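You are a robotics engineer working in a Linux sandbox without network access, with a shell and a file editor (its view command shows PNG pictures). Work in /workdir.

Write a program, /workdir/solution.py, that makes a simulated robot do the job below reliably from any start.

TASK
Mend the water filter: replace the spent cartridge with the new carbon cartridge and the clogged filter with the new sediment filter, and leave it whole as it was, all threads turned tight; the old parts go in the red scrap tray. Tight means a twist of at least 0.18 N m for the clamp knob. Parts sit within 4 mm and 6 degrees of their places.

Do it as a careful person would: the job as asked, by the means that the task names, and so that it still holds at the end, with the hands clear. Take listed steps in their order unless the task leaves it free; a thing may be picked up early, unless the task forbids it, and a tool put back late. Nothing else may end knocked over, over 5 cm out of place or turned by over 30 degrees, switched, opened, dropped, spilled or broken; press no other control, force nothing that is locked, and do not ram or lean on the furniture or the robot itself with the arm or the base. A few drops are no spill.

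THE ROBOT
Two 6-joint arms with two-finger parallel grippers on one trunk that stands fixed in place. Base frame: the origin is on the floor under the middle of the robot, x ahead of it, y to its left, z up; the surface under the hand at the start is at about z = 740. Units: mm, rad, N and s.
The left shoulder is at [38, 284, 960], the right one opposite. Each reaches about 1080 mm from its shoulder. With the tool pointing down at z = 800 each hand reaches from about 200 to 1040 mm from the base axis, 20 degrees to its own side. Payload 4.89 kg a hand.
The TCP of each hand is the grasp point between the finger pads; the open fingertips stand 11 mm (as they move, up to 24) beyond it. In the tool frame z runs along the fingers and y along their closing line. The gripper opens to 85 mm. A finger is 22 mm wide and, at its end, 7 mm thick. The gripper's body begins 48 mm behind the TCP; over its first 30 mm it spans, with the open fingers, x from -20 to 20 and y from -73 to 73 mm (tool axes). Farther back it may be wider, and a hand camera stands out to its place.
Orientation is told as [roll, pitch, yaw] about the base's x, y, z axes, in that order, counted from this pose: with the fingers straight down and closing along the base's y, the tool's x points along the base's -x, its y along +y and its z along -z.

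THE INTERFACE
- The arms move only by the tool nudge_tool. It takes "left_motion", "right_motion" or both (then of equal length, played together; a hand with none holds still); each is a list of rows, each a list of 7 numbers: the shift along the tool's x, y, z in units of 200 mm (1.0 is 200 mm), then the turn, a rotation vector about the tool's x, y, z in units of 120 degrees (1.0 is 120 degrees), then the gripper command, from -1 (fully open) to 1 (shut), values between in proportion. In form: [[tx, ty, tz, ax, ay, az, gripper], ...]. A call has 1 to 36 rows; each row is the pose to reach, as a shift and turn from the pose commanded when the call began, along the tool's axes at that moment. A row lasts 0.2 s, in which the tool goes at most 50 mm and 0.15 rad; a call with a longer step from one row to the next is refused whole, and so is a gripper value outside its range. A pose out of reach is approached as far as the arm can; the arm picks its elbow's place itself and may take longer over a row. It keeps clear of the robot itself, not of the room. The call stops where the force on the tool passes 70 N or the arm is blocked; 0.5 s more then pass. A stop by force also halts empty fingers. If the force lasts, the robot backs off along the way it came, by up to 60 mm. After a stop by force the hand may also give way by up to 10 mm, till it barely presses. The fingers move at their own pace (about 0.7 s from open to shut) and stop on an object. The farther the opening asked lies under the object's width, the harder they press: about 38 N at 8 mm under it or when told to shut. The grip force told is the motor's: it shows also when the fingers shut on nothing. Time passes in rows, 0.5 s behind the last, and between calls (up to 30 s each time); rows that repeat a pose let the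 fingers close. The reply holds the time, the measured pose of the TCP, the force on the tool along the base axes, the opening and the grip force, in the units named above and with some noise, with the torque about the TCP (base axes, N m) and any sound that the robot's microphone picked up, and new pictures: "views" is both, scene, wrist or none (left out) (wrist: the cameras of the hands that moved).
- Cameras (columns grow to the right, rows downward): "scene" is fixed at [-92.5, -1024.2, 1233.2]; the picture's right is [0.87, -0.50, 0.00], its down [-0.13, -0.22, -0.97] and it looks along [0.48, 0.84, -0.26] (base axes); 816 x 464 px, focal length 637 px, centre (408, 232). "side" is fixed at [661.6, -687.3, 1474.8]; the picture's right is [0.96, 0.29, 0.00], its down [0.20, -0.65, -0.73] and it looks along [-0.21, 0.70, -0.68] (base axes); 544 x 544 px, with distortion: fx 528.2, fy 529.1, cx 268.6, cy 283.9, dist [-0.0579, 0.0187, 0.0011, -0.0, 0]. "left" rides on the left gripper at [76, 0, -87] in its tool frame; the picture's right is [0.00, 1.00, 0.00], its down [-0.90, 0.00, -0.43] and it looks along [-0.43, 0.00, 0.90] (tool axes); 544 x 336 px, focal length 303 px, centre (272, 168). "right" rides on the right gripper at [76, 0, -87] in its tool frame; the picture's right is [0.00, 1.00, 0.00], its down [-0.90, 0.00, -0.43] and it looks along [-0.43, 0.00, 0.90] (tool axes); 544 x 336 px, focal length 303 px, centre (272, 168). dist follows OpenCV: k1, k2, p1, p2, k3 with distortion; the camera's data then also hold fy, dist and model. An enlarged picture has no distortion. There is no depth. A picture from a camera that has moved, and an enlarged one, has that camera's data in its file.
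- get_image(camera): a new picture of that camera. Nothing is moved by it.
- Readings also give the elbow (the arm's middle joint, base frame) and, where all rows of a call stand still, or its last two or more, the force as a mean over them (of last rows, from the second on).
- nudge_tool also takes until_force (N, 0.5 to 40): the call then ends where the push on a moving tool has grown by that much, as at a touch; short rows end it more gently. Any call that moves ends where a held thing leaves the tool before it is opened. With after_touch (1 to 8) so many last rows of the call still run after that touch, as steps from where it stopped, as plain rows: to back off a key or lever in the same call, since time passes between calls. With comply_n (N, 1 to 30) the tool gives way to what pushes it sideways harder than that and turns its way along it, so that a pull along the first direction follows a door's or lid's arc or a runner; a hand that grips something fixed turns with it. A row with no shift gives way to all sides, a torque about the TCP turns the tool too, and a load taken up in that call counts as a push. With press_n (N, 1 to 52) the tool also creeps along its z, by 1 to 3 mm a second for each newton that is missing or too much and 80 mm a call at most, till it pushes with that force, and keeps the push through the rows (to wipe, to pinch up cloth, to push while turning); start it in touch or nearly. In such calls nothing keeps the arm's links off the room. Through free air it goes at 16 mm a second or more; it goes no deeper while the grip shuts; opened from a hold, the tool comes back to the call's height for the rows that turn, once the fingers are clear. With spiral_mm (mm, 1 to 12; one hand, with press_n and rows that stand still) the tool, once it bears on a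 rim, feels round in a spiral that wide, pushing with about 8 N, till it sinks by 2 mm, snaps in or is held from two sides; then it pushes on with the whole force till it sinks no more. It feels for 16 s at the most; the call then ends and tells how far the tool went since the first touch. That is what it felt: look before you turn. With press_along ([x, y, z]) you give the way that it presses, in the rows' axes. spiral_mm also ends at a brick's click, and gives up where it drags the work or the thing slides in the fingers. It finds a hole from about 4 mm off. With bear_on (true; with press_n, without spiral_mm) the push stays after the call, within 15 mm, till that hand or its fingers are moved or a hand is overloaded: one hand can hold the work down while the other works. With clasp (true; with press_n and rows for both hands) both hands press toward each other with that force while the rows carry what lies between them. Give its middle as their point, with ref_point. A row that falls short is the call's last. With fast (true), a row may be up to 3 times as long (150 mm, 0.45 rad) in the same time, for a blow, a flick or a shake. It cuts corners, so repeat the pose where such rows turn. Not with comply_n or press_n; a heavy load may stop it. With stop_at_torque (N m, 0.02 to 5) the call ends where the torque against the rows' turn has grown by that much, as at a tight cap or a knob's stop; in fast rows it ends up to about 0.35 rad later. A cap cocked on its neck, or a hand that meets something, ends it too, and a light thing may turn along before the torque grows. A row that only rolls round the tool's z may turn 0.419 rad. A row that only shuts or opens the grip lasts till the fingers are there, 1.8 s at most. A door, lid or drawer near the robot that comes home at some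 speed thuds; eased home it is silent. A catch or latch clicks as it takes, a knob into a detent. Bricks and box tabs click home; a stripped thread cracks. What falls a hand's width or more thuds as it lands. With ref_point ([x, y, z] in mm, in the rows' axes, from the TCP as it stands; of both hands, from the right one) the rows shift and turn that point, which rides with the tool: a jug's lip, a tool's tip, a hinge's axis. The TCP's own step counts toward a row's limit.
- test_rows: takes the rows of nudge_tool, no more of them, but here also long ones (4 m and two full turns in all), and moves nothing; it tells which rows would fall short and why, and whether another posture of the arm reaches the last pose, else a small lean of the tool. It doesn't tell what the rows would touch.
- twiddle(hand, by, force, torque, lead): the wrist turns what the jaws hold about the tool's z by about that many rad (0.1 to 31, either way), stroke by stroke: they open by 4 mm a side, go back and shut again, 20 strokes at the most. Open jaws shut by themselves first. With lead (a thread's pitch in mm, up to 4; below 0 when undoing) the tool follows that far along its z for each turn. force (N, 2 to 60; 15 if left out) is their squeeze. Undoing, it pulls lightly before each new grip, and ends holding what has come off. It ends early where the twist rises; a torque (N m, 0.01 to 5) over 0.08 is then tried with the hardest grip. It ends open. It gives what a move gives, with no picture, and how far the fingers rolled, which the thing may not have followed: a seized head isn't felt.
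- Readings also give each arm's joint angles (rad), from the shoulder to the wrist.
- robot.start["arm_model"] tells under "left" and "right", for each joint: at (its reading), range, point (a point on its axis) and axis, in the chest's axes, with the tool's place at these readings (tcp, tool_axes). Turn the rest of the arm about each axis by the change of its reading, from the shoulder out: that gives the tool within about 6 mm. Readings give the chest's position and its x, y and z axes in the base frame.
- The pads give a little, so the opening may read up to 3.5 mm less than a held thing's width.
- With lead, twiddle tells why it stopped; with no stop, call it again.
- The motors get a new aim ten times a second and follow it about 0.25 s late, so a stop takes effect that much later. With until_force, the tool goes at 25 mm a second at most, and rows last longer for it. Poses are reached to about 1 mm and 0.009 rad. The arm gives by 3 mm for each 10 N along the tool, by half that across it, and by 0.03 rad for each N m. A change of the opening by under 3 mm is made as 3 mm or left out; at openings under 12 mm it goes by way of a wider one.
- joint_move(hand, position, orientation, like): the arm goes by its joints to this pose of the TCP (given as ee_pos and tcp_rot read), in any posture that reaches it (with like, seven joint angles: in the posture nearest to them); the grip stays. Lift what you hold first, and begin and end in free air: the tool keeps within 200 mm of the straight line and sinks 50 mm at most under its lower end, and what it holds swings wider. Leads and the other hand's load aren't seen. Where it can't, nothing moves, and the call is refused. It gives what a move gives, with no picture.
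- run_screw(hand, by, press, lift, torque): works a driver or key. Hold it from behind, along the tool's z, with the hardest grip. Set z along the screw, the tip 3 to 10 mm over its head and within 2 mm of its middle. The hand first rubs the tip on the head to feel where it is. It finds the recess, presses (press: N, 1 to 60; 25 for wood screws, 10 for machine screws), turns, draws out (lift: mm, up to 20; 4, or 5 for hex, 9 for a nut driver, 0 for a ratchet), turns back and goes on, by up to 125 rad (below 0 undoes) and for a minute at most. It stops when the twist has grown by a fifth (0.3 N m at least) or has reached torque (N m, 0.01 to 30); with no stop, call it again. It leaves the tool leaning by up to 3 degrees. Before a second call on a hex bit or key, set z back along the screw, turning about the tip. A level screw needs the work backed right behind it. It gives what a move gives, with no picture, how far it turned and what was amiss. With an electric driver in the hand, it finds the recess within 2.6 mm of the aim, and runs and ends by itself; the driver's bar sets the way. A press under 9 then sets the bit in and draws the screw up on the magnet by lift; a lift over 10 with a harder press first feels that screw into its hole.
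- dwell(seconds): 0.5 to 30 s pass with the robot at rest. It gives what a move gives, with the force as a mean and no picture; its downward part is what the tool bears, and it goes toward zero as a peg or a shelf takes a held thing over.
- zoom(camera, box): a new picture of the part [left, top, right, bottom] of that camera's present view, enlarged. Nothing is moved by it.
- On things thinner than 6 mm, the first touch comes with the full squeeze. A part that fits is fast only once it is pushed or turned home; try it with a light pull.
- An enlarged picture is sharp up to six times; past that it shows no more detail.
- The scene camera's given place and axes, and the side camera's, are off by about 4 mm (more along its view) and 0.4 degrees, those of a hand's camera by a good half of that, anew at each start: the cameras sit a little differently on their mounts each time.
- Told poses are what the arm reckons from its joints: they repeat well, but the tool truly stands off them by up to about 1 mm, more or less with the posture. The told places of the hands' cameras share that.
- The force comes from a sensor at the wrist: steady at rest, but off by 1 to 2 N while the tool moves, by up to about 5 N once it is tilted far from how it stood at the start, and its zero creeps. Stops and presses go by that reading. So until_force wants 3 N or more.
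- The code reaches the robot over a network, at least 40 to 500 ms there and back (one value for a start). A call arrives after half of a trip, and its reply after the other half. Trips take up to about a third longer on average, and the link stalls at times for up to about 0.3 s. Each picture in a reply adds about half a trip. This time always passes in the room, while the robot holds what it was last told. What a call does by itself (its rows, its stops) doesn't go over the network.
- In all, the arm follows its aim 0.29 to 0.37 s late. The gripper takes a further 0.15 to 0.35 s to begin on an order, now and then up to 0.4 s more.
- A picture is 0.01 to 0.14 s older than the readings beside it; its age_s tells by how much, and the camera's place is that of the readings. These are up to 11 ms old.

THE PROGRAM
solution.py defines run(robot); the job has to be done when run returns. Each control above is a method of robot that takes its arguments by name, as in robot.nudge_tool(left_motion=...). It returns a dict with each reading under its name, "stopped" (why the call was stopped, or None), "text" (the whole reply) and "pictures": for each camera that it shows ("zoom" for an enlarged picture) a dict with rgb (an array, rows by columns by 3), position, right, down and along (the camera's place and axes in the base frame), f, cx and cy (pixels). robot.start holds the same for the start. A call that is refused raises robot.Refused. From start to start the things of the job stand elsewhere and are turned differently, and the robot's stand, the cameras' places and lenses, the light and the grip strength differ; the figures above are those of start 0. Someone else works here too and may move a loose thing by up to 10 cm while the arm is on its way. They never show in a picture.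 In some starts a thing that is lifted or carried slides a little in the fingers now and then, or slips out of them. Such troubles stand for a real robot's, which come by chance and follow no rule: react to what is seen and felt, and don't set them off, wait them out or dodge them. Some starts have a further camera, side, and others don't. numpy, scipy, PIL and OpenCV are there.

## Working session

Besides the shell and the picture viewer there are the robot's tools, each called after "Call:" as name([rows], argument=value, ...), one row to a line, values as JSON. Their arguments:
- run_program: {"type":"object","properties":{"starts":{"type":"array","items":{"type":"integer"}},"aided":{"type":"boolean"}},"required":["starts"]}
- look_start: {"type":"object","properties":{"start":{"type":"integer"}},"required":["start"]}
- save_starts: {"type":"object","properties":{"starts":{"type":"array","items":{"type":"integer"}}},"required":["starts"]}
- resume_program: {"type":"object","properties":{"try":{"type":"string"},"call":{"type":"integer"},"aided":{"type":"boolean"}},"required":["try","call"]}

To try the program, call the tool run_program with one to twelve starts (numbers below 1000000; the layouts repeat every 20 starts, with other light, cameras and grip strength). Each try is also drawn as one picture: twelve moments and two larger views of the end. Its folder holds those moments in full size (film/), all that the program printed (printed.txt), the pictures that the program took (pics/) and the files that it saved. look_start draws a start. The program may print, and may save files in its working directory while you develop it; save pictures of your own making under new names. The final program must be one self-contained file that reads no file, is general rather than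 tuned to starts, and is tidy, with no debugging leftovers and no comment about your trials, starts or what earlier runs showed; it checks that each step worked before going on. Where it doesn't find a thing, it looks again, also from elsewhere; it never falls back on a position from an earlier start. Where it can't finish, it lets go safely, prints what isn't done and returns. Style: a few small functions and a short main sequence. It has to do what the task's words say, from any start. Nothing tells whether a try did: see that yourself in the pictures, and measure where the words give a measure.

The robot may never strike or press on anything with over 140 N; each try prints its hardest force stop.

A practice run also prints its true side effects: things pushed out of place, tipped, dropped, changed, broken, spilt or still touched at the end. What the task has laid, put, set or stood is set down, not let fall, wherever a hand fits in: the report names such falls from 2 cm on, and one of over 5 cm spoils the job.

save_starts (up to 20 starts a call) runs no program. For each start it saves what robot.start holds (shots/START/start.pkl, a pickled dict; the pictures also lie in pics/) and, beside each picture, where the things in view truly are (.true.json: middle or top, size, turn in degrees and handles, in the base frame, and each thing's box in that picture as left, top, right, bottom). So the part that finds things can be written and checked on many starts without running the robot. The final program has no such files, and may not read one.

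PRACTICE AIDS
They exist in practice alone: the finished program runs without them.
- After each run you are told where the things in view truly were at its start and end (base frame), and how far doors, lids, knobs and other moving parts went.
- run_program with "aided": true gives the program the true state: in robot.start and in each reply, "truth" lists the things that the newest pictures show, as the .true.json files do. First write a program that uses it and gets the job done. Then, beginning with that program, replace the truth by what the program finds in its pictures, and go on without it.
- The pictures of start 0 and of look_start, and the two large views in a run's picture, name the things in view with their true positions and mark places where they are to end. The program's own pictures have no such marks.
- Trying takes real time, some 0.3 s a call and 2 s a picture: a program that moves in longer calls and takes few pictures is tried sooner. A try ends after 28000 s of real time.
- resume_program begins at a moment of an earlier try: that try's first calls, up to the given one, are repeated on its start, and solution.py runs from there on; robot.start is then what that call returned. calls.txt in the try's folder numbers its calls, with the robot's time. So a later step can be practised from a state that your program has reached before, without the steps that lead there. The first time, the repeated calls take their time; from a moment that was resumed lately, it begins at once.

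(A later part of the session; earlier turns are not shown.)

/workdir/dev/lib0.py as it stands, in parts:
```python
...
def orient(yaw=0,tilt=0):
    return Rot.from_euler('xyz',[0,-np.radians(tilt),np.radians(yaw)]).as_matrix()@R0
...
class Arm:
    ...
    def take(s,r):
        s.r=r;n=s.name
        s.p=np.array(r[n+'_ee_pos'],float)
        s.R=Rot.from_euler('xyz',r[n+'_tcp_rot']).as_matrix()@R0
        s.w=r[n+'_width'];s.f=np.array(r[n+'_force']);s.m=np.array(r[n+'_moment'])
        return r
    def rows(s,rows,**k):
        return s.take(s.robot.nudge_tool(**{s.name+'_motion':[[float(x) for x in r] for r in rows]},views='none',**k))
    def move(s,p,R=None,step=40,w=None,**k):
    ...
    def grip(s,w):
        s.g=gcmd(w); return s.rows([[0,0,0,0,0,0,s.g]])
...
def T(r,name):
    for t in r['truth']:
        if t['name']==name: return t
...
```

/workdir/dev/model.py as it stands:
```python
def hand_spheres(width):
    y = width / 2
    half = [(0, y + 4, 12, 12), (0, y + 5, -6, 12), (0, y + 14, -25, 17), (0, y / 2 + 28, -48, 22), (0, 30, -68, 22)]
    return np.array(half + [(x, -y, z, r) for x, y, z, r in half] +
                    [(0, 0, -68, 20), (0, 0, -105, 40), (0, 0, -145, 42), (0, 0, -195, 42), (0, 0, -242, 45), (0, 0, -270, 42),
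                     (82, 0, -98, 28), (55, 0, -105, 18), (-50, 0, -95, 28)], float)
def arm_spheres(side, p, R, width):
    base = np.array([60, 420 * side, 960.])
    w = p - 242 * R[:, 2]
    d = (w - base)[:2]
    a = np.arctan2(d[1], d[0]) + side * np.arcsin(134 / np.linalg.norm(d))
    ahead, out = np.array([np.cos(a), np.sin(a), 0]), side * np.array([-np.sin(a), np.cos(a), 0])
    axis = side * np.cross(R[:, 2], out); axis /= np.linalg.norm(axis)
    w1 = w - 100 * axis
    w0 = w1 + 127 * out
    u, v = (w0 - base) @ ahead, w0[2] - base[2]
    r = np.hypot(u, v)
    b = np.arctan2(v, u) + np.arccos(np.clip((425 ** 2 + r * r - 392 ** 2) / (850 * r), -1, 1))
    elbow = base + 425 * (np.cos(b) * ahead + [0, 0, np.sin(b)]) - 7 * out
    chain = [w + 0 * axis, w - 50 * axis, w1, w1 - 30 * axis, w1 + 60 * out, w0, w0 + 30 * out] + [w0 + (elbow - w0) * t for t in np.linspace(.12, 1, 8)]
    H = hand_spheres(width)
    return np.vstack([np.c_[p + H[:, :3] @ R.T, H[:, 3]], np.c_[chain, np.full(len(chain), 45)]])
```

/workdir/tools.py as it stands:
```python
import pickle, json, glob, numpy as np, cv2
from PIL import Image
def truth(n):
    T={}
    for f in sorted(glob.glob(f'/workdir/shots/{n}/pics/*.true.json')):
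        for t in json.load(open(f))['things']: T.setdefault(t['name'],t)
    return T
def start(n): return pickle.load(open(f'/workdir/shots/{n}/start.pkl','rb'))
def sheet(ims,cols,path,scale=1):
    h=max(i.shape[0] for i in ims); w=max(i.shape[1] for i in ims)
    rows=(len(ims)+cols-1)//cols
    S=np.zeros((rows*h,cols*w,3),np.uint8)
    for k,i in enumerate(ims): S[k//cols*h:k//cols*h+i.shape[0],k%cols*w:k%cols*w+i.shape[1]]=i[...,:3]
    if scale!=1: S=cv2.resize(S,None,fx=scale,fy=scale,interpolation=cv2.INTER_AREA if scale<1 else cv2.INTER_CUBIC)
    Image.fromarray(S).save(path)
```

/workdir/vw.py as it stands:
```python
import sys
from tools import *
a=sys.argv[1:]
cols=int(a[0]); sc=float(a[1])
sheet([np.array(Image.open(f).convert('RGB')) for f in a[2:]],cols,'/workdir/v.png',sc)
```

Call:
run_program(starts=[0], aided=true)

```text
start 0: the program ran to its end; ended at 14 s after 12 calls; force stops 0; side effects: none; picture: runs/009_start0/film.png
truly, at the start (base frame, mm): water filter middle [560.0, -8.0, 827.0], turned -76.0 degrees; carbon cartridge middle [549.0, 224.0, 781.0], turned -80.0 degrees; sediment filter middle [533.0, 313.0, 765.0], turned -80.0 degrees; clear housing middle [553.0, 24.0, 834.0], turned -76.0 degrees; clamp knob middle [553.0, 24.0, 909.0], turned -76.0 degrees; spent cartridge middle [553.0, 24.0, 807.0], turned -76.0 degrees; clogged filter middle [553.0, 24.0, 866.0], turned -76.0 degrees; filter scrap top [490.0, -242.0, 744.0], turned -68.0 degrees; red scrap tray middle [490.0, -242.0, 755.0], turned -68.0 degrees; grey tray middle [620.0, 283.0, 747.0], turned -80.0 degrees
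truly, at the end (base frame, mm): water filter middle [560.0, -8.0, 827.0], turned -76.0 degrees; carbon cartridge middle [549.0, 224.0, 781.0], turned -80.0 degrees; sediment filter middle [533.0, 313.0, 765.0], turned -80.0 degrees; clear housing middle [553.0, 24.0, 834.0], turned -76.0 degrees; clamp knob middle [553.0, 24.0, 909.0], turned -76.0 degrees; spent cartridge middle [553.0, 24.0, 807.0], turned -76.0 degrees; clogged filter middle [553.0, 24.0, 866.0], turned -76.0 degrees; filter scrap top [490.0, -242.0, 744.0], turned -68.0 degrees; red scrap tray middle [490.0, -242.0, 755.0], turned -68.0 degrees; leaflet middle [880.0, 35.0, 873.0], turned -90.0 degrees
[ 140.10077026  392.97415082 1376.56628534   45.        ] [140.1, 392.9, 1376.9]
[ 140.10077026  392.97415082 1376.56628534   45.        ] [140.1, 392.9, 1376.9]
[ 191.37742441  368.94639992 1361.00810749   45.        ] [191.0, 369.0, 1361.0]
[ 236.84012238  198.37542868 1276.67668134   45.        ] [237.1, 198.0, 1277.0]
[ -37.08726958 -317.04896964 1360.81061293   45.        ] [-37.1, -317.0, 1361.1]
```

```bash
cd /workdir; d=runs/009_start0; python3 vw.py 2 0.9 $d/a[1-4].png
```

```text
(no output)
```

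View /workdir/v.png

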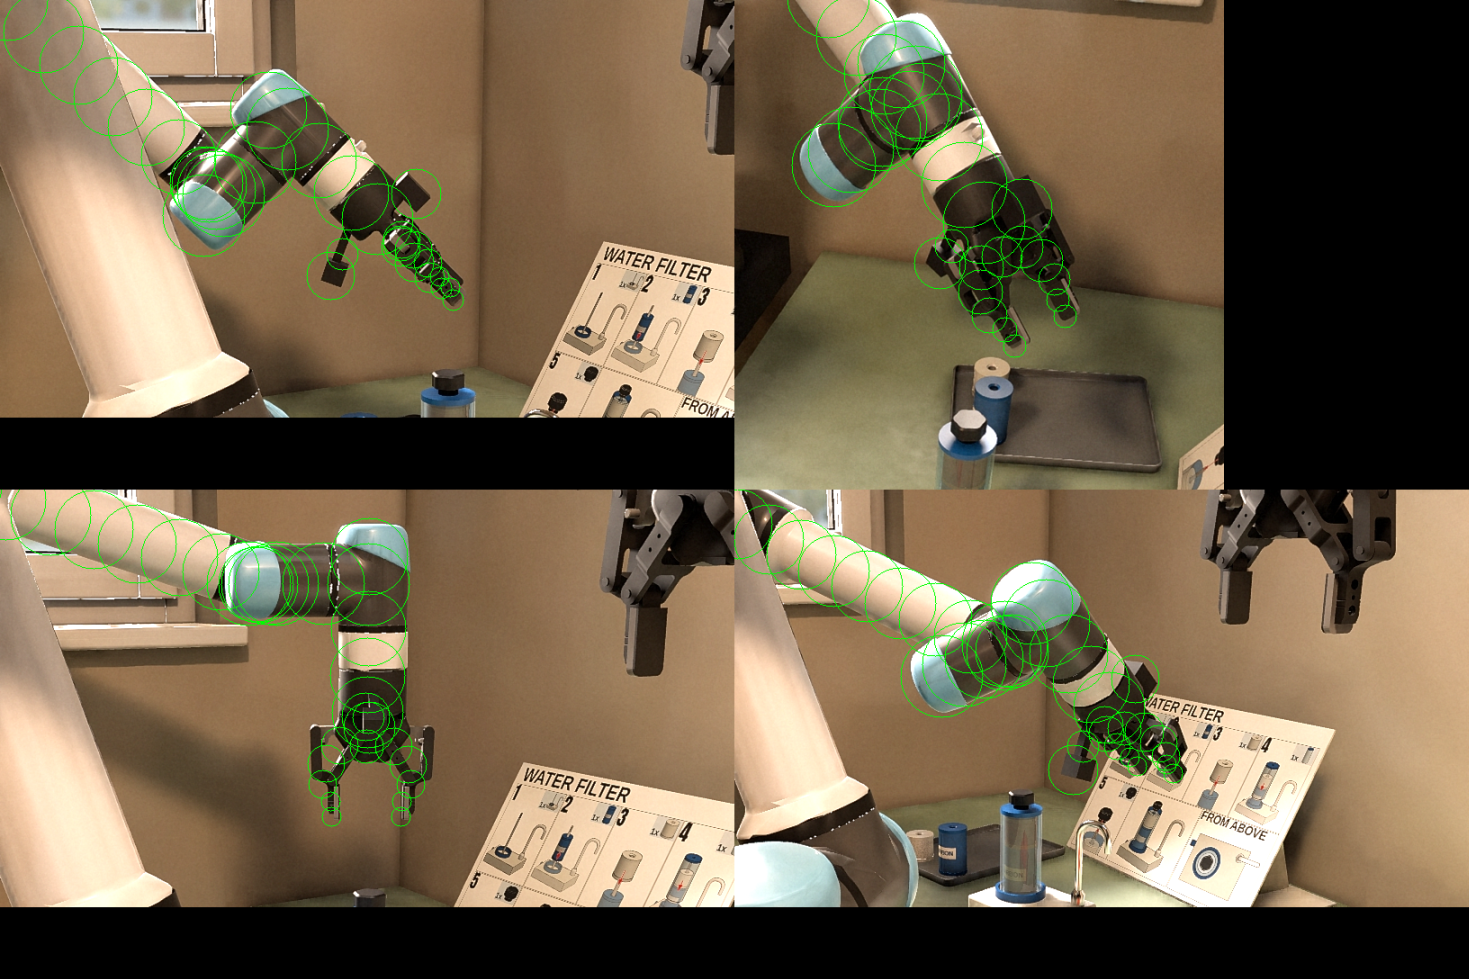

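```bash
cd /workdir; cat >> tools.py <<'E'
def load(path):
    p={k:(np.array(v) if isinstance(v,list) else v) for k,v in json.load(open(path[:-4]+'.json')).items()}
    p['rgb']=np.array(Image.open(path).convert('RGB')); return p
def proj(p,X):
    d=np.asarray(X,float)-p['position']; z=d@p['along']
    return np.stack([p['cx']+p['f']*(d@p['right'])/z,p['cy']+p['f']*(d@p['down'])/z],-1)
def back(p,uv,z):
    uv=np.atleast_2d(uv).astype(float)
    d=p['along']+np.outer((uv[:,0]-p['cx'])/p['f'],p['right'])+np.outer((uv[:,1]-p['cy'])/p['f'],p['down'])
    return p['position']+d*((z-p['position'][2])/d[:,2])[:,None]
def poly(im,p,X,col=(0,255,0),s=1):
    cv2.polylines(im,[np.round(((proj(p,X)+0.0)*s-0.5)*16).astype(np.int32)],False,col,1,cv2.LINE_AA,4)
def circ(c,r,z):
    a=np.linspace(0,2*np.pi,60); return np.c_[c[0]+r*np.cos(a),c[1]+r*np.sin(a),0*a+z]
E
cat > dev/g1.py <<'E'
import sys; sys.path.insert(0,'/workdir')
from tools import *
c=np.array([552.7,24.]); a=np.radians(-76.3); M=np.array([[np.cos(a),-np.sin(a)],[np.sin(a),np.cos(a)]])
def W(P): P=np.array(P,float); return np.c_[P[:,:2]@M.T+c,P[:,2]]
t=np.linspace(0,np.pi,12)
sp=[[76,30,770]]+[[101-25*np.cos(x),30,862+25*np.sin(x)] for x in t]+[[126,30,848]]
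ims=[]
for f in ['runs/002_start0/pics/002_zoom.png','runs/002_start0/pics/004_zoom.png','runs/003_start0/pics/002_left.png','runs/006_start0/pics/074_left.png']:
    p=load(f); s=816/p['rgb'].shape[1]; im=cv2.resize(p['rgb'],None,fx=s,fy=s,interpolation=cv2.INTER_CUBIC)
    poly(im,p,W([[-55,-55,770],[95,-55,770],[95,55,770],[-55,55,770],[-55,-55,770]]),s=s)
    poly(im,p,W(sp),(255,0,0),s=s); poly(im,p,circ(c,37,782),(255,255,0),s=s); poly(im,p,circ(c,29,898),(255,255,0),s=s)
    ims.append(im)
sheet(ims,2,'v.png')
E
python3 dev/g1.py
```

```text
(no output)
```

View /workdir/v.png

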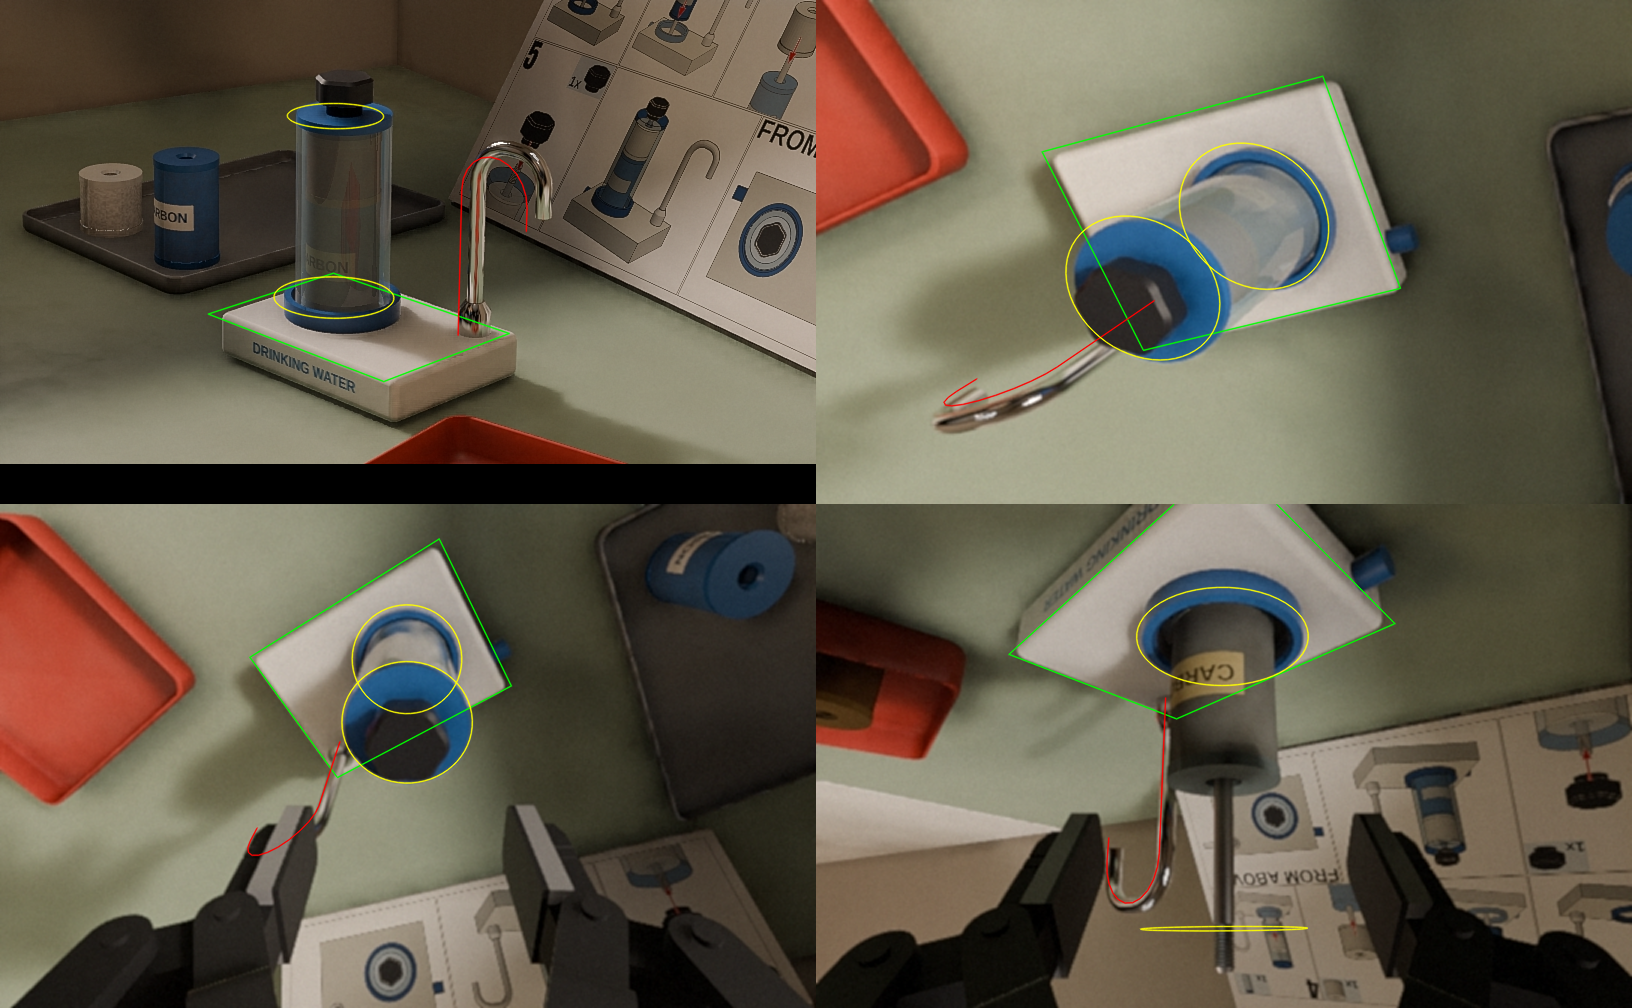

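```bash
cd /workdir; df -h . | tail -1
python3 - <<'E'
import re
s=open('/workdir/dev/model.py').read()
s=s.replace("(0, y + 14, -25, 17), (0, y / 2 + 28, -48, 22), (0, 30, -68, 22)","(0, y + 16, -25, 19), (0, y / 2 + 32, -50, 23), (0, 32, -70, 22)").replace("(-50, 0, -95, 28)","(-48, 0, -103, 31)").replace("w1 - 30 * axis","w1 - 36 * axis")
s+='''
def local(c,yaw,P):
    P=np.array(P,float); return P@Rot.from_euler('z',yaw,degrees=True).as_matrix().T+[c[0],c[1],0]
def rect(x0,x1,y0,y1,z):
    t=np.linspace(0,1,20)
    return np.array([(x0+(x1-x0)*s,y,z) for s in t for y in(y0,y1)]+[(x,y0+(y1-y0)*s,z) for s in t for x in(x0,x1)])
def ring(c,r,z):
    a=np.linspace(0,2*np.pi,24,endpoint=False); return np.c_[c[0]+r*np.cos(a),c[1]+r*np.sin(a),0*a+z]
def filter_points(c,yaw):
    return local(c,yaw,np.vstack([rect(-55,95,-55,55,770),rect(70,133,28,40,897)]))
def clearance(p,R,w,obs):
    S=arm_spheres(1,np.array(p,float),R,w)
    d=obs[None]-S[:,None,:3]; d[...,2]=np.minimum(d[...,2],0)
    return min((np.linalg.norm(d,axis=2)-S[:,3:]).min(), 30+(S[:,2]-S[:,3]).min()-740)
def heading(p,tilt,w,obs,pref=0,cands=None):
    cands=np.arange(-90,91,10) if cands is None else cands
    sc=[min(clearance(p,orient(h,tilt),w,obs),35)-0.1*abs(h-pref) for h in cands]
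    h=cands[int(np.argmax(sc))]
    return h,clearance(p,orient(h,tilt),w,obs)
'''
open('/workdir/dev/model.py','w').write(s)
E
cat > dev/g2.py <<'E'
import sys; sys.path.insert(0,'/workdir')
from tools import truth
exec(open('/workdir/dev/lib0.py').read()+open('/workdir/dev/model.py').read())
for n in range(20):
    K=truth(n); C=lambda k:np.array(K[k]['centre'])
    if 'red scrap tray' not in K: continue
    ax=C('clamp knob'); F=filter_points(ax,K['water filter']['yaw']); rod=ring(ax,4,914)
    car=ring(C('carbon cartridge'),23,819); sed=ring(C('sediment filter'),23,786)
    red=local(C('red scrap tray'),K['red scrap tray']['yaw'],rect(-82,82,-72,72,770))
    sp=local(C('red scrap tray'),K['red scrap tray']['yaw'],[[35,0,0],[-35,0,0]])
    out=[]
    for tilt in (40,45):
        out+=[heading([*ax[:2],830],tilt,66,np.vstack([F,car,sed,red]),-20),
          heading([*C('carbon cartridge')[:2],804],tilt,66,np.vstack([F,rod,sed])),
          heading([*sp[0,:2],804],tilt,60,np.vstack([F,rod,red,ring(sp[1],23,786)]),-20),
          heading([*sp[1,:2],804],tilt,60,np.vstack([F,rod,red,ring(sp[0],23,786)]),-20)]
    print(n,' '.join('%4d:%3.0f'%o for o in out))
E
python3 dev/g2.py
```

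```text
/dev/vda        252G  1.6G   80G   2% /
0  -20: 43   70: 37  -50: 26  -60: 32  -20: 42   60: 30  -20: 17  -70: 34
1  -70: 38   40: 39  -40: 25  -50: 33  -70: 37   40: 39  -30: 17  -50: 32
2  -30: 39   50: 32   70: 33   50: 26  -30: 38   90: 34   70: 34   10: 16
3  -20: 41   50: 36  -30: 18  -60: 27  -20: 40   50: 36  -30: 18  -60: 27
4  -20: 43   70: 40   90: 31   80: 26  -20: 44   70: 37   90: 30  -60: 14
5  -50: 36   60: 34   90: 33   70: 25  -50: 36   60: 33   90: 34   50: 19
6  -50: 35   70: 35  -40: 28  -50: 30  -50: 35   70: 35  -20: 18  -40: 28
7  -20: 44   50: 36   80: 33  -90: 33  -20: 45   50: 35   80: 33  -90: 33
8  -20: 44   50: 37   10: 15   90: 21  -20: 45   50: 36   10: 15   70: 17
9  -30: 35  -50: 31   80: 33   60: 26  -40: 40   60: 29   80: 34   20: 16
10  -60: 36   50: 36   90: 33  -70: 23  -60: 35   50: 36   90: 34  -70: 23
11  -20: 44   60: 37   60: 33   50: 27  -20: 45   60: 36   60: 33   10: 17
12  -40: 36   40: 36   90: 25   90: 25  -40: 36   40: 36   90: 24  -40: 17
14  -70: 37   70: 38   80: 33   70: 27  -70: 36   70: 38   80: 33  -60: 17
15  -20: 41  -50: 33   80: 33   60: 26  -20: 40   60: 32   80: 34   20: 17
16  -50: 35   50: 38   60: 33   50: 27  -50: 35   50: 37   60: 33   20: 18
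17  -50: 35   60: 38   80: 33  -80: 26  -60: 40   60: 37   80: 34  -80: 25
18  -20: 42   60: 38   80: 33  -90: 30  -20: 42   60: 38   80: 34  -80: 23
19  -20: 44   50: 37  -30: 23  -20: 15  -20: 45   50: 36  -20: 18  -20: 15
```

```bash
cd /workdir; sed -i 's/obs),35)-0.1/obs),24)-0.1/' dev/model.py; cat > dev/e8.py <<'E'
import pickle
K={};LOG=[];DATA=[]
def log(*a,show=False):
    s=' '.join(map(str,a));LOG.append(s)
    if show: print(s)
def keep(r,tag,L):
    for p in r['pictures'].values():
        q=dict(p);q['rgb']=cv2.imencode('.png',p['rgb'])[1];DATA.append(dict(tag=tag,pic=q,truth=r['truth'],p=L.p,R=L.R,w=L.w))
def upd(robot,L,tag,cam='left',held=None):
    r=robot.get_image(camera=cam); keep(r,tag,L)
    for t in r['truth']:
        if 'centre' not in t: continue
        n=t['name'];o=K.get(n)
        if o is not None and n!=held and (np.abs(np.array(o['centre'])-t['centre']).max()>3.5 or abs(o['yaw']-t['yaw'])>6) and not o.get('held') and tag!='end':
            log('!! MOVED',tag,n,o['centre'],o['yaw'],'->',t['centre'],t['yaw'],t['tilt'],'t',L.r['clock'],show=True)
        K[n]=t
        if n==held:
            t['held']=1; rel=np.round(np.array(t['centre'])-L.p,0)
            log('  ',tag,n,'rel',rel,'tilt',t['tilt'],'w',L.w,'t',L.r['clock'],show=np.abs(rel[:2]).max()>2 or t['tilt']>2 or abs(rel[2]+DZ[n])>2)
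    return r
DZ={'clamp knob':16,'clear housing':56,'clogged filter':14,'sediment filter':14,'spent cartridge':23,'carbon cartridge':23}
def C(n): return np.array(K[n]['centre'],float)
def axis(): return local(C('water filter'),K['water filter']['yaw'],[[-32.5,0,0]])[0,:2]
def obstacles(skip,rod=True):
    O=[filter_points(axis(),K['water filter']['yaw'])]
    if rod: O.append(ring(axis(),4,914))
    if 'red scrap tray' in K: O.append(local(C('red scrap tray'),K['red scrap tray']['yaw'],rect(-82,82,-72,72,770)))
    for n in DZ:
        if n!=skip and (rod or np.linalg.norm(C(n)[:2]-axis())>10): O.append(ring(C(n),K[n]['size'][0]/2,K[n]['foot_top_z'][1]))
    return np.vstack(O)
class Lost(Exception): pass
def chk(L,r,tag):
    if r['stopped'] and 'as much as was asked' not in r['stopped']: log('!! STOP',tag,r['stopped'],L.p,L.w,L.r['clock'],show=True)
    if L.w<20: raise Lost(tag)
def pick(robot,L,n,tilt,wopen,wshut,yaw=None):
    for i in range(3):
        P=C(n)+[0,0,DZ[n]]; onrod=np.linalg.norm(P[:2]-axis())<10
        h,cl=heading(P,tilt,wopen,obstacles(n,not onrod),-20*onrod) if yaw is None else ((K[n]['yaw']+30)%60-30,0)
        log('pick',n,h,cl); R=orient(h,tilt)
        L.move([L.p[0],L.p[1],max(L.p[2],1030)]);L.move([P[0],P[1],L.p[2]],R,w=wopen);L.move(P+[0,0,80])
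        upd(robot,L,'pre '+n)
        if np.abs(C(n)+[0,0,DZ[n]]-P).max()<3: break
    L.move(P,step=20);L.move(P);L.grip(wshut); upd(robot,L,'grip',held=n)
def carry(robot,L,n,P,R,zc):
    for tag,p,RR,st in(('lift',[L.p[0],L.p[1],zc],L.R,15),('across',[P[0],P[1],zc],R,40),('lower',P,R,30)):
        r=L.move(p,RR,step=st)
        try: chk(L,r,tag+n)
        finally: upd(robot,L,tag,held=n)
def put(robot,L,n,z,wopen):
    r=L.move([L.p[0],L.p[1],z],until_force=5); chk(L,r,'put'); log('put',n,L.p[2]-z,show=abs(L.p[2]-z-10)>4)
    L.grip(wopen); L.move(L.p+[0,0,110]); upd(robot,L,'released',held=None); K[n].pop('held',0)
def loc(n,x,y): return local(C(n),K[n]['yaw'],[[x,y,0]])[0,:2]
def run(robot):
    L=Arm(robot,'left')
    try: job(robot,L)
    except Lost as e:
        log('!! LOST',e,show=True); robot.dwell(seconds=3); upd(robot,L,'lost','scene');upd(robot,L,'lost')
    finally:
        open('log.txt','w').write('\n'.join(LOG)); pickle.dump(DATA,open('data.pkl','wb'))
def job(robot,L):
    Q=Arm(robot,'right'); V=orient(0)
    for t in robot.start['truth']:K[t['name']]=t
    Q.move([330,-620,1200]); L.move([520,-150,1150]); upd(robot,L,'survey'); L.move([520,200,1150]); upd(robot,L,'survey')
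    pick(robot,L,'clamp knob',0,55,20,True)
    for i in range(4):
        r=L.take(robot.twiddle(hand='left',by=-31,force=30,lead=-1.25))
        if r['stopped']: log(r['stopped'],L.w,r['clock'],show='come off' not in r['stopped']);break
    L.move(L.p+[0,0,30])
    carry(robot,L,'clamp knob',[*loc('grey tray',45,20),790],V,980); put(robot,L,'clamp knob',761,55)
    pick(robot,L,'clear housing',0,85,45)
    carry(robot,L,'clear housing',[*loc('grey tray',-40,70),880],V,1050); put(robot,L,'clear housing',854,85)
    for n,tilt,x,z in(('clogged filter',0,-35,779),('spent cartridge',40,35,804)):
        pick(robot,L,n,tilt,66,30); P=[*loc('red scrap tray',x,0),z]; h,cl=heading(P,tilt,60,obstacles(n),-20); log('scrap',h,cl)
        carry(robot,L,n,P+np.array([0,0,30]),orient(h,tilt),1030); put(robot,L,n,z-10,60)
    for n,tilt,wo,ws,hh,zs in(('carbon cartridge',40,66,30,60,770),('sediment filter',0,66,30,35,845),('clear housing',0,85,45,120,770),('clamp knob',0,55,20,27,906)):
        pick(robot,L,n,tilt,wo,ws,True if n=='clamp knob' else None)
        h,cl=heading([*axis(),zs+hh],tilt,wo,obstacles(n,False),-20)
        carry(robot,L,n,[*axis(),914+hh+8],orient(h,tilt),max(914+hh+15,1030))
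        L.move(L.p+[*(axis()-C(n)[:2]),0])
        put(robot,L,n,zs+hh-10,wo)
    L.move([*axis(),931],orient((K['clamp knob']['yaw']+30)%60-30))
    for i in range(8):
        r=L.take(robot.twiddle(hand='left',by=18,force=30,lead=1.25,torque=0.3))
        if r['stopped']: log(r['stopped'],r['clock'],show='torque asked' not in r['stopped']);break
    L.move([*axis(),1000]);upd(robot,L,'end')
E
cat dev/lib0.py dev/model.py dev/e8.py > solution.py
```

```text
(no output)
```

Call:
run_program(starts=[1,4,5,6,7,8,9,10], aided=true)

```text
start 1: the program ran to its end; ended at 608 s after 163 calls; force stops 0; side effects: none; picture: runs/010_start1/film.png
truly, at the start (base frame, mm): water filter middle [598.0, -40.0, 827.0], turned -134.0 degrees; carbon cartridge middle [567.0, 223.0, 781.0], turned -115.0 degrees; sediment filter middle [605.0, 304.0, 765.0], turned -115.0 degrees; clear housing middle [621.0, -16.0, 834.0], turned -134.0 degrees; clamp knob middle [621.0, -16.0, 909.0], turned -134.0 degrees; spent cartridge middle [621.0, -16.0, 807.0], turned -134.0 degrees; clogged filter middle [621.0, -16.0, 866.0], turned -134.0 degrees; filter scrap top [572.0, -288.0, 744.0], turned -57.0 degrees; red scrap tray middle [572.0, -288.0, 755.0], turned -57.0 degrees; grey tray middle [658.0, 230.0, 747.0], turned -115.0 degrees
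truly, at the end (base frame, mm): water filter middle [598.0, -40.0, 827.0], turned -134.0 degrees; carbon cartridge middle [621.0, -18.0, 807.0], turned -165.0 degrees; sediment filter middle [620.0, -17.0, 866.0], turned -175.0 degrees; clear housing middle [621.0, -16.0, 834.0], turned -134.0 degrees; clamp knob middle [621.0, -16.0, 909.0], turned -166.0 degrees; spent cartridge middle [592.0, -318.0, 781.0], turned -134.0 degrees; clogged filter middle [553.0, -258.0, 765.0], turned 176.0 degrees; filter scrap top [572.0, -288.0, 744.0], turned -57.0 degrees; leaflet middle [932.0, -14.0, 873.0], turned -91.0 degrees; grey tray middle [658.0, 230.0, 747.0], turned -115.0 degrees; red scrap tray middle [572.0, -288.0, 755.0], turned -57.0 degrees
put clamp knob 14.5

start 4: the program ran to its end; ended at 611 s after 163 calls; force stops 0; side effects: none; picture: runs/010_start4/film.png
truly, at the start (base frame, mm): water filter middle [561.0, -35.0, 827.0], turned -60.0 degrees; carbon cartridge middle [527.0, 196.0, 781.0], turned -85.0 degrees; sediment filter middle [519.0, 286.0, 765.0], turned -85.0 degrees; clear housing middle [545.0, -6.0, 834.0], turned -60.0 degrees; clamp knob middle [545.0, -6.0, 909.0], turned -60.0 degrees; spent cartridge middle [545.0, -6.0, 807.0], turned -60.0 degrees; clogged filter middle [545.0, -6.0, 866.0], turned -60.0 degrees; filter scrap top [561.0, -291.0, 744.0], turned -80.0 degrees; red scrap tray middle [561.0, -291.0, 755.0], turned -80.0 degrees; grey tray middle [603.0, 248.0, 747.0], turned -85.0 degrees
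truly, at the end (base frame, mm): water filter middle [561.0, -35.0, 827.0], turned -60.0 degrees; carbon cartridge middle [546.0, -7.0, 807.0], turned -105.0 degrees; sediment filter middle [545.0, -8.0, 866.0], turned -105.0 degrees; clear housing middle [544.0, -7.0, 834.0], turned -60.0 degrees; clamp knob middle [545.0, -6.0, 909.0], turned -107.0 degrees; spent cartridge middle [568.0, -325.0, 781.0], turned -71.0 degrees; clogged filter middle [555.0, -256.0, 765.0], turned -103.0 degrees; filter scrap top [561.0, -291.0, 744.0], turned -80.0 degrees; grey tray middle [603.0, 248.0, 747.0], turned -85.0 degrees; red scrap tray middle [561.0, -291.0, 755.0], turned -80.0 degrees; leaflet middle [892.0, -22.0, 873.0], turned -101.0 degrees

start 5: the program ran to its end; ended at 636 s after 163 calls; force stops 0; side effects: filter clogged on the floor; picture: runs/010_start5/film.png
truly, at the start (base frame, mm): water filter middle [573.0, -27.0, 827.0], turned -117.0 degrees; carbon cartridge middle [581.0, 185.0, 781.0], turned -86.0 degrees; sediment filter middle [574.0, 275.0, 765.0], turned -86.0 degrees; clear housing middle [588.0, 2.0, 834.0], turned -117.0 degrees; clamp knob middle [588.0, 2.0, 909.0], turned -117.0 degrees; spent cartridge middle [588.0, 2.0, 807.0], turned -117.0 degrees; clogged filter middle [588.0, 2.0, 866.0], turned -117.0 degrees; filter scrap top [680.0, -265.0, 744.0], turned -89.0 degrees; grey tray middle [657.0, 236.0, 747.0], turned -86.0 degrees; red scrap tray middle [680.0, -265.0, 755.0], turned -89.0 degrees
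truly, at the end (base frame, mm): water filter middle [573.0, -27.0, 827.0], turned -117.0 degrees; carbon cartridge middle [588.0, 1.0, 807.0], turned -105.0 degrees; sediment filter middle [589.0, 2.0, 866.0], turned -125.0 degrees; clear housing middle [588.0, 2.0, 834.0], turned 175.0 degrees; clamp knob middle [588.0, 2.0, 909.0], turned -167.0 degrees; spent cartridge middle [460.0, -282.0, 763.0], turned 83.0 degrees; clogged filter middle [336.0, -541.0, 21.0], turned 155.0 degrees; filter scrap top [681.0, -265.0, 744.0], turned -89.0 degrees; grey tray middle [657.0, 236.0, 747.0], turned -86.0 degrees; leaflet middle [917.0, 10.0, 873.0], turned -93.0 degrees; red scrap tray middle [681.0, -265.0, 755.0], turned -89.0 degrees
   across clamp knob rel [ -0.  -0. -19.] tilt 1 w 30.8 t 226.0
   lower clamp knob rel [ -0.   0. -19.] tilt 1 w 30.8 t 229.1
!! STOP liftclear housing stopped in row 7 (left hand): the held thing left the tool; the commanded pose is now the measured one [587.5   1.4 977.6] 45.2 249.9
   lift clear housing rel [  -0.    1. -144.] tilt 0 w 45.2 t 249.9
   across clear housing rel [-138. -278. -216.] tilt 0 w 45.2 t 254.0
   lower clear housing rel [-137. -280.  -47.] tilt 0 w 45.2 t 257.7
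put clear housing -0.20000000000004547
!! MOVED lift clear housing [588.0, 2.0, 834.0] -118.0 -> [587.0, 3.0, 984.0] -118.0 0 t 279.3
   lift clogged filter rel [   0.   -0. -163.] tilt 0 w 56.8 t 279.3
!! MOVED across clear housing [587.0, 3.0, 984.0] -118.0 -> [666.0, -199.0, 980.0] -145.0 0 t 282.5
   across clogged filter rel [ -78.  202. -164.] tilt 0 w 56.8 t 282.5
!! MOVED lower clear housing [666.0, -199.0, 980.0] -145.0 -> [679.0, -223.0, 808.0] -148.0 0 t 285.8
   lower clogged filter rel [-94. 231.  25.] tilt 0 w 58.8 t 285.8
put clogged filter 72.10000000000002
   grip spent cartridge rel [ -0.   0. -35.] tilt 0 w 46.1 t 304.1
   lift spent cartridge rel [  0.  -1. -35.] tilt 1 w 45.2 t 308.5
!! MOVED lift clogged filter [588.0, 2.0, 866.0] -117.0 -> [588.0, 2.0, 1028.0] -117.0 1 t 308.5
   across spent cartridge rel [ -2.  -2. -40.] tilt 3 w 44.4 t 312.4
!! MOVED across clogged filter [588.0, 2.0, 1028.0] -117.0 -> [654.0, -216.0, 1041.0] -60.0 1 t 312.4
   lower spent cartridge rel [ -1.  -2. -40.] tilt 3 w 44.4 t 314.4
!! MOVED lower clogged filter [654.0, -216.0, 1041.0] -60.0 -> [654.0, -217.0, 1036.0] -59.0 1 t 314.4
put spent cartridge 156.0
!! MOVED released clogged filter [654.0, -217.0, 1036.0] -59.0 -> [209.0, -96.0, 728.0] 146.0 71 t 322.6
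!! MOVED pre carbon cartridge spent cartridge [464.0, -253.0, 763.0] 83.0 -> [460.0, -282.0, 763.0] 83.0 90 t 331.6
!! MOVED pre carbon cartridge clogged filter [209.0, -96.0, 728.0] 146.0 -> [336.0, -541.0, 21.0] 155.0 0 t 331.6
put clear housing 14.799999999999955

start 6: the program ran to its end; ended at 628 s after 163 calls; force stops 0; side effects: none; picture: runs/010_start6/film.png
truly, at the start (base frame, mm): water filter middle [704.0, -26.0, 827.0], turned -119.0 degrees; carbon cartridge middle [560.0, 204.0, 781.0], turned -78.0 degrees; sediment filter middle [541.0, 292.0, 765.0], turned -78.0 degrees; clear housing middle [720.0, 3.0, 834.0], turned -119.0 degrees; clamp knob middle [720.0, 3.0, 909.0], turned -119.0 degrees; spent cartridge middle [720.0, 3.0, 807.0], turned -119.0 degrees; clogged filter middle [720.0, 3.0, 866.0], turned -119.0 degrees; filter scrap top [687.0, -269.0, 744.0], turned -55.0 degrees; grey tray middle [629.0, 265.0, 747.0], turned -78.0 degrees; red scrap tray middle [687.0, -269.0, 755.0], turned -55.0 degrees
truly, at the end (base frame, mm): water filter middle [704.0, -26.0, 827.0], turned -119.0 degrees; carbon cartridge middle [721.0, 2.0, 807.0], turned -107.0 degrees; sediment filter middle [720.0, 2.0, 866.0], turned -115.0 degrees; clear housing middle [720.0, 3.0, 834.0], turned -119.0 degrees; clamp knob middle [720.0, 3.0, 909.0], turned -166.0 degrees; spent cartridge middle [708.0, -297.0, 781.0], turned -119.0 degrees; clogged filter middle [667.0, -241.0, 765.0], turned -119.0 degrees; filter scrap top [687.0, -269.0, 744.0], turned -55.0 degrees; leaflet middle [933.0, -67.0, 873.0], turned -93.0 degrees; red scrap tray middle [687.0, -269.0, 755.0], turned -55.0 degrees; grey tray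 middle [629.0, 265.0, 747.0], turned -78.0 degrees
   lift sediment filter rel [ -0.  -0. -24.] tilt 1 w 44.5 t 371.8
   across sediment filter rel [ -1.   1. -28.] tilt 1 w 44.5 t 375.1
   lower sediment filter rel [  0.   0. -28.] tilt 1 w 44.5 t 377.2
put sediment filter 23.5
   across clear housing rel [ -1.   0. -61.] tilt 0 w 56.8 t 404.7
   lower clear housing rel [ -1.   0. -60.] tilt 0 w 56.8 t 406.5
put clear housing 14.200000000000045

start 7: the program ran to its end; ended at 589 s after 163 calls; force stops 0; side effects: none; picture: runs/010_start7/film.png
truly, at the start (base frame, mm): water filter middle [676.0, -29.0, 827.0], turned -68.0 degrees; carbon cartridge middle [576.0, 188.0, 781.0], turned -99.0 degrees; sediment filter middle [590.0, 277.0, 765.0], turned -99.0 degrees; clear housing middle [664.0, 1.0, 834.0], turned -68.0 degrees; clamp knob middle [664.0, 1.0, 909.0], turned -68.0 degrees; spent cartridge middle [664.0, 1.0, 807.0], turned -68.0 degrees; clogged filter middle [664.0, 1.0, 866.0], turned -68.0 degrees; filter scrap top [598.0, -288.0, 744.0], turned -96.0 degrees; red scrap tray middle [598.0, -288.0, 755.0], turned -96.0 degrees; grey tray middle [662.0, 220.0, 747.0], turned -99.0 degrees
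truly, at the end (base frame, mm): water filter middle [676.0, -29.0, 827.0], turned -68.0 degrees; carbon cartridge middle [664.0, 1.0, 807.0], turned -150.0 degrees; sediment filter middle [664.0, 1.0, 866.0], turned -120.0 degrees; clear housing middle [664.0, 1.0, 834.0], turned -68.0 degrees; clamp knob middle [664.0, 1.0, 909.0], turned -108.0 degrees; spent cartridge middle [596.0, -322.0, 781.0], turned -118.0 degrees; clogged filter middle [601.0, -253.0, 765.0], turned -128.0 degrees; filter scrap top [598.0, -288.0, 744.0], turned -96.0 degrees; grey tray middle [662.0, 220.0, 747.0], turned -99.0 degrees; leaflet middle [940.0, -115.0, 873.0], turned -89.0 degrees; red scrap tray middle [598.0, -288.0, 755.0], turned -96.0 degrees

start 8: the program ran to its end; ended at 589 s after 163 calls; force stops 0; side effects: none; picture: runs/010_start8/film.png
truly, at the start (base frame, mm): water filter middle [469.0, 3.0, 827.0], turned -67.0 degrees; carbon cartridge middle [490.0, 236.0, 781.0], turned -101.0 degrees; sediment filter middle [506.0, 325.0, 765.0], turned -101.0 degrees; clear housing middle [457.0, 33.0, 834.0], turned -67.0 degrees; clamp knob middle [457.0, 33.0, 909.0], turned -67.0 degrees; spent cartridge middle [457.0, 33.0, 807.0], turned -67.0 degrees; clogged filter middle [457.0, 33.0, 866.0], turned -67.0 degrees; filter scrap top [584.0, -243.0, 744.0], turned -54.0 degrees; grey tray middle [577.0, 266.0, 747.0], turned -101.0 degrees; red scrap tray middle [584.0, -243.0, 755.0], turned -54.0 degrees; leaflet middle [855.0, 79.0, 873.0], turned -85.0 degrees
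truly, at the end (base frame, mm): water filter middle [468.0, 3.0, 827.0], turned -68.0 degrees; carbon cartridge middle [457.0, 33.0, 807.0], turned -152.0 degrees; sediment filter middle [456.0, 33.0, 866.0], turned -122.0 degrees; clear housing middle [457.0, 33.0, 834.0], turned -68.0 degrees; clamp knob middle [456.0, 33.0, 909.0], turned -110.0 degrees; spent cartridge middle [604.0, -271.0, 781.0], turned -37.0 degrees; clogged filter middle [563.0, -215.0, 765.0], turned -87.0 degrees; filter scrap top [584.0, -243.0, 744.0], turned -54.0 degrees; grey tray middle [577.0, 266.0, 747.0], turned -101.0 degrees; red scrap tray middle [584.0, -243.0, 755.0], turned -54.0 degrees; leaflet middle [855.0, 79.0, 873.0], turned -85.0 degrees
   lift clamp knob rel [ -0.   0. -21.] tilt 1 w 30.8 t 220.4
   across clamp knob rel [  0.   0. -20.] tilt 1 w 30.8 t 224.6
   lower clamp knob rel [ -0.   0. -20.] tilt 1 w 30.8 t 226.9
put clamp knob 15.100000000000023

start 9: the program ran to its end; ended at 659 s after 164 calls; force stops 0; side effects: none; picture: runs/010_start9/film.png
truly, at the start (base frame, mm): water filter middle [502.0, -16.0, 827.0], turned -100.0 degrees; carbon cartridge middle [493.0, 207.0, 781.0], turned -79.0 degrees; sediment filter middle [477.0, 295.0, 765.0], turned -79.0 degrees; clear housing middle [508.0, 16.0, 834.0], turned -100.0 degrees; clamp knob middle [508.0, 16.0, 909.0], turned -100.0 degrees; spent cartridge middle [508.0, 16.0, 807.0], turned -100.0 degrees; clogged filter middle [508.0, 16.0, 866.0], turned -100.0 degrees; filter scrap top [553.0, -251.0, 744.0], turned -101.0 degrees; red scrap tray middle [553.0, -251.0, 755.0], turned -101.0 degrees; grey tray middle [564.0, 266.0, 747.0], turned -79.0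 degrees; leaflet middle [807.0, -94.0, 873.0], turned -95.0 degrees
truly, at the end (base frame, mm): water filter middle [502.0, -16.0, 827.0], turned -100.0 degrees; carbon cartridge middle [506.0, 16.0, 807.0], turned -99.0 degrees; sediment filter middle [506.0, 16.0, 866.0], turned -98.0 degrees; clear housing middle [507.0, 16.0, 834.0], turned -100.0 degrees; clamp knob middle [507.0, 16.0, 909.0], turned -170.0 degrees; spent cartridge middle [542.0, -265.0, 781.0], turned -25.0 degrees; clogged filter middle [559.0, -219.0, 765.0], turned -19.0 degrees; filter scrap top [553.0, -251.0, 744.0], turned -101.0 degrees; leaflet middle [807.0, -94.0, 873.0], turned -95.0 degrees; grey tray middle [564.0, 266.0, 747.0], turned -79.0 degrees; red scrap tray middle [553.0, -251.0, 755.0], turned -101.0 degrees
   lift clamp knob rel [  0.   0. -19.] tilt 1 w 30.7 t 245.1
   across clamp knob rel [  1.  -0. -19.] tilt 0 w 30.7 t 249.4
   lower clamp knob rel [  0.  -0. -19.] tilt 1 w 30.7 t 252.2

start 10: the program ran to its end; ended at 593 s after 163 calls; force stops 0; side effects: none; picture: runs/010_start10/film.png
truly, at the start (base frame, mm): water filter middle [695.0, -44.0, 827.0], turned -128.0 degrees; carbon cartridge middle [586.0, 172.0, 781.0], turned -101.0 degrees; sediment filter middle [602.0, 260.0, 765.0], turned -101.0 degrees; clear housing middle [715.0, -18.0, 834.0], turned -128.0 degrees; clamp knob middle [715.0, -18.0, 909.0], turned -128.0 degrees; spent cartridge middle [715.0, -18.0, 807.0], turned -128.0 degrees; clogged filter middle [715.0, -18.0, 866.0], turned -128.0 degrees; filter scrap top [627.0, -281.0, 744.0], turned -90.0 degrees; grey tray middle [673.0, 201.0, 747.0], turned -101.0 degrees; red scrap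 tray middle [627.0, -281.0, 755.0], turned -90.0 degrees
truly, at the end (base frame, mm): water filter middle [695.0, -44.0, 827.0], turned -128.0 degrees; carbon cartridge middle [716.0, -19.0, 807.0], turned -174.0 degrees; sediment filter middle [715.0, -19.0, 866.0], turned -151.0 degrees; clear housing middle [714.0, -19.0, 834.0], turned -129.0 degrees; clamp knob middle [715.0, -18.0, 909.0], turned -169.0 degrees; spent cartridge middle [628.0, -315.0, 781.0], turned -168.0 degrees; clogged filter middle [630.0, -246.0, 765.0], turned -147.0 degrees; filter scrap top [627.0, -281.0, 744.0], turned -90.0 degrees; leaflet middle [964.0, -95.0, 873.0], turned -87.0 degrees; grey tray middle [673.0, 201.0, 747.0], turned -101.0 degrees; red scrap tray middle [627.0, -281.0, 755.0], turned -90.0 degrees
   lift clamp knob rel [  1.   1. -19.] tilt 0 w 30.8 t 224.0
   across clamp knob rel [  0.   1. -19.] tilt 1 w 30.8 t 228.3
   lower clamp knob rel [ -0.   1. -19.] tilt 0 w 30.8 t 230.7
   lower clear housing rel [  1.   0. -64.] tilt 0 w 56.7 t 252.7
put clear housing 17.399999999999977
```

```bash
cd /workdir
python3 - <<'E'
s=open('/workdir/dev/e8.py').read()
s=s.replace("'clear housing':56,'clogged filter':14,'sediment filter':14,'spent cartridge':23,'carbon cartridge':23","'clear housing':42,'clogged filter':8,'sediment filter':8,'spent cartridge':13,'carbon cartridge':13")
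s=s.replace("""        upd(robot,L,'pre '+n)
""","""        upd(robot,L,'pre '+n); zm(robot,L,'zpre '+n,C(n)+[0,0,K[n]['size'][2]/2],45)
""")
s=s.replace("def C(n):","""def zm(robot,L,tag,X,rad):
    pic=dict(DATA[-1]['pic']); u,v=proj(pic,X); h=rad*pic['f']/((np.array(X)-pic['position'])@pic['along'])
    if 0<u<544 and 0<v<336: keep(robot.zoom(camera='left',box=[max(0,int(u-h)),max(0,int(v-h)),min(544,int(u+h)),min(336,int(v+h))]),tag,L)
def C(n):""")
s=s.replace("""    pick(robot,L,'clamp knob',0,55,20,True)
""","""    for h,off in((-90,(0,0,110)),(-45,(30,70,170)),(0,(0,0,100)),(45,(20,-70,170)),(90,(0,0,110))):
        R=orient(h); X=np.array([*axis(),898]); L.move([L.p[0],L.p[1],1060]); L.move(X-R@off,R); upd(robot,L,'cal'); zm(robot,L,'zcal',X,42)
    pick(robot,L,'clamp knob',0,55,20,True)
""")
s=s.replace("if L.w<20: raise","if L.w<20 or 'left the tool' in str(r['stopped']): raise")
s=s.replace("""carry(robot,L,'clear housing',[*loc('grey tray',-40,70),880],V,1050); put(robot,L,'clear housing',854,85)""","""carry(robot,L,'clear housing',[*loc('grey tray',-40,70),880],V,1050); put(robot,L,'clear housing',840,85)""")
s=s.replace("('clogged filter',0,-35,779),('spent cartridge',40,35,804)","('clogged filter',0,-35,773),('spent cartridge',40,35,794)")
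s=s.replace("66,30,60,770),('sediment filter',0,66,30,35,845),('clear housing',0,85,45,120,770)","66,30,50,770),('sediment filter',0,66,30,29,845),('clear housing',0,85,45,106,770)").replace("914+hh+8]","914+hh+20]").replace("914+hh+15,1030","914+hh+25,1030")
s=s.replace("show=abs(L.p[2]-z-10)>4","show=abs(L.p[2]-z-10)>16")
s=s.replace("    L.move([*axis(),1000]);upd","""    if 'clamp knob' in K:
        L.grip(20); out=[]; R=L.R.copy()
        for i in range(8):
            L.rows([[0,0,0,0,0,1.5/120,L.g]]*3); out.append((round(np.degrees(Rot.from_matrix(R.T@L.R).as_rotvec()[2]),1),L.m[2]))
            if abs(L.m[2])>0.45: break
        log('torque',*['%.1f:%.2f'%o for o in out],[l for l in L.r['text'].split('\\n') if 'sound' in l or 'hear' in l],show=True); L.grip(55)
    L.move([*axis(),1000]);upd""")
s=s.replace("show=np.abs(rel[:2]).max()>2 or t['tilt']>2 or abs(rel[2]+DZ[n])>2)","show=np.abs(rel[:2]).max()>2 or t['tilt']>2 or (tag!='grip' and o.get('rel') is not None and abs(rel[2]-o['rel'])>2)); t['rel']=rel[2]")
open('/workdir/dev/e9.py','w').write(s)
E
cat dev/lib0.py dev/model.py dev/e9.py > solution.py
```

```text
(no output)
```

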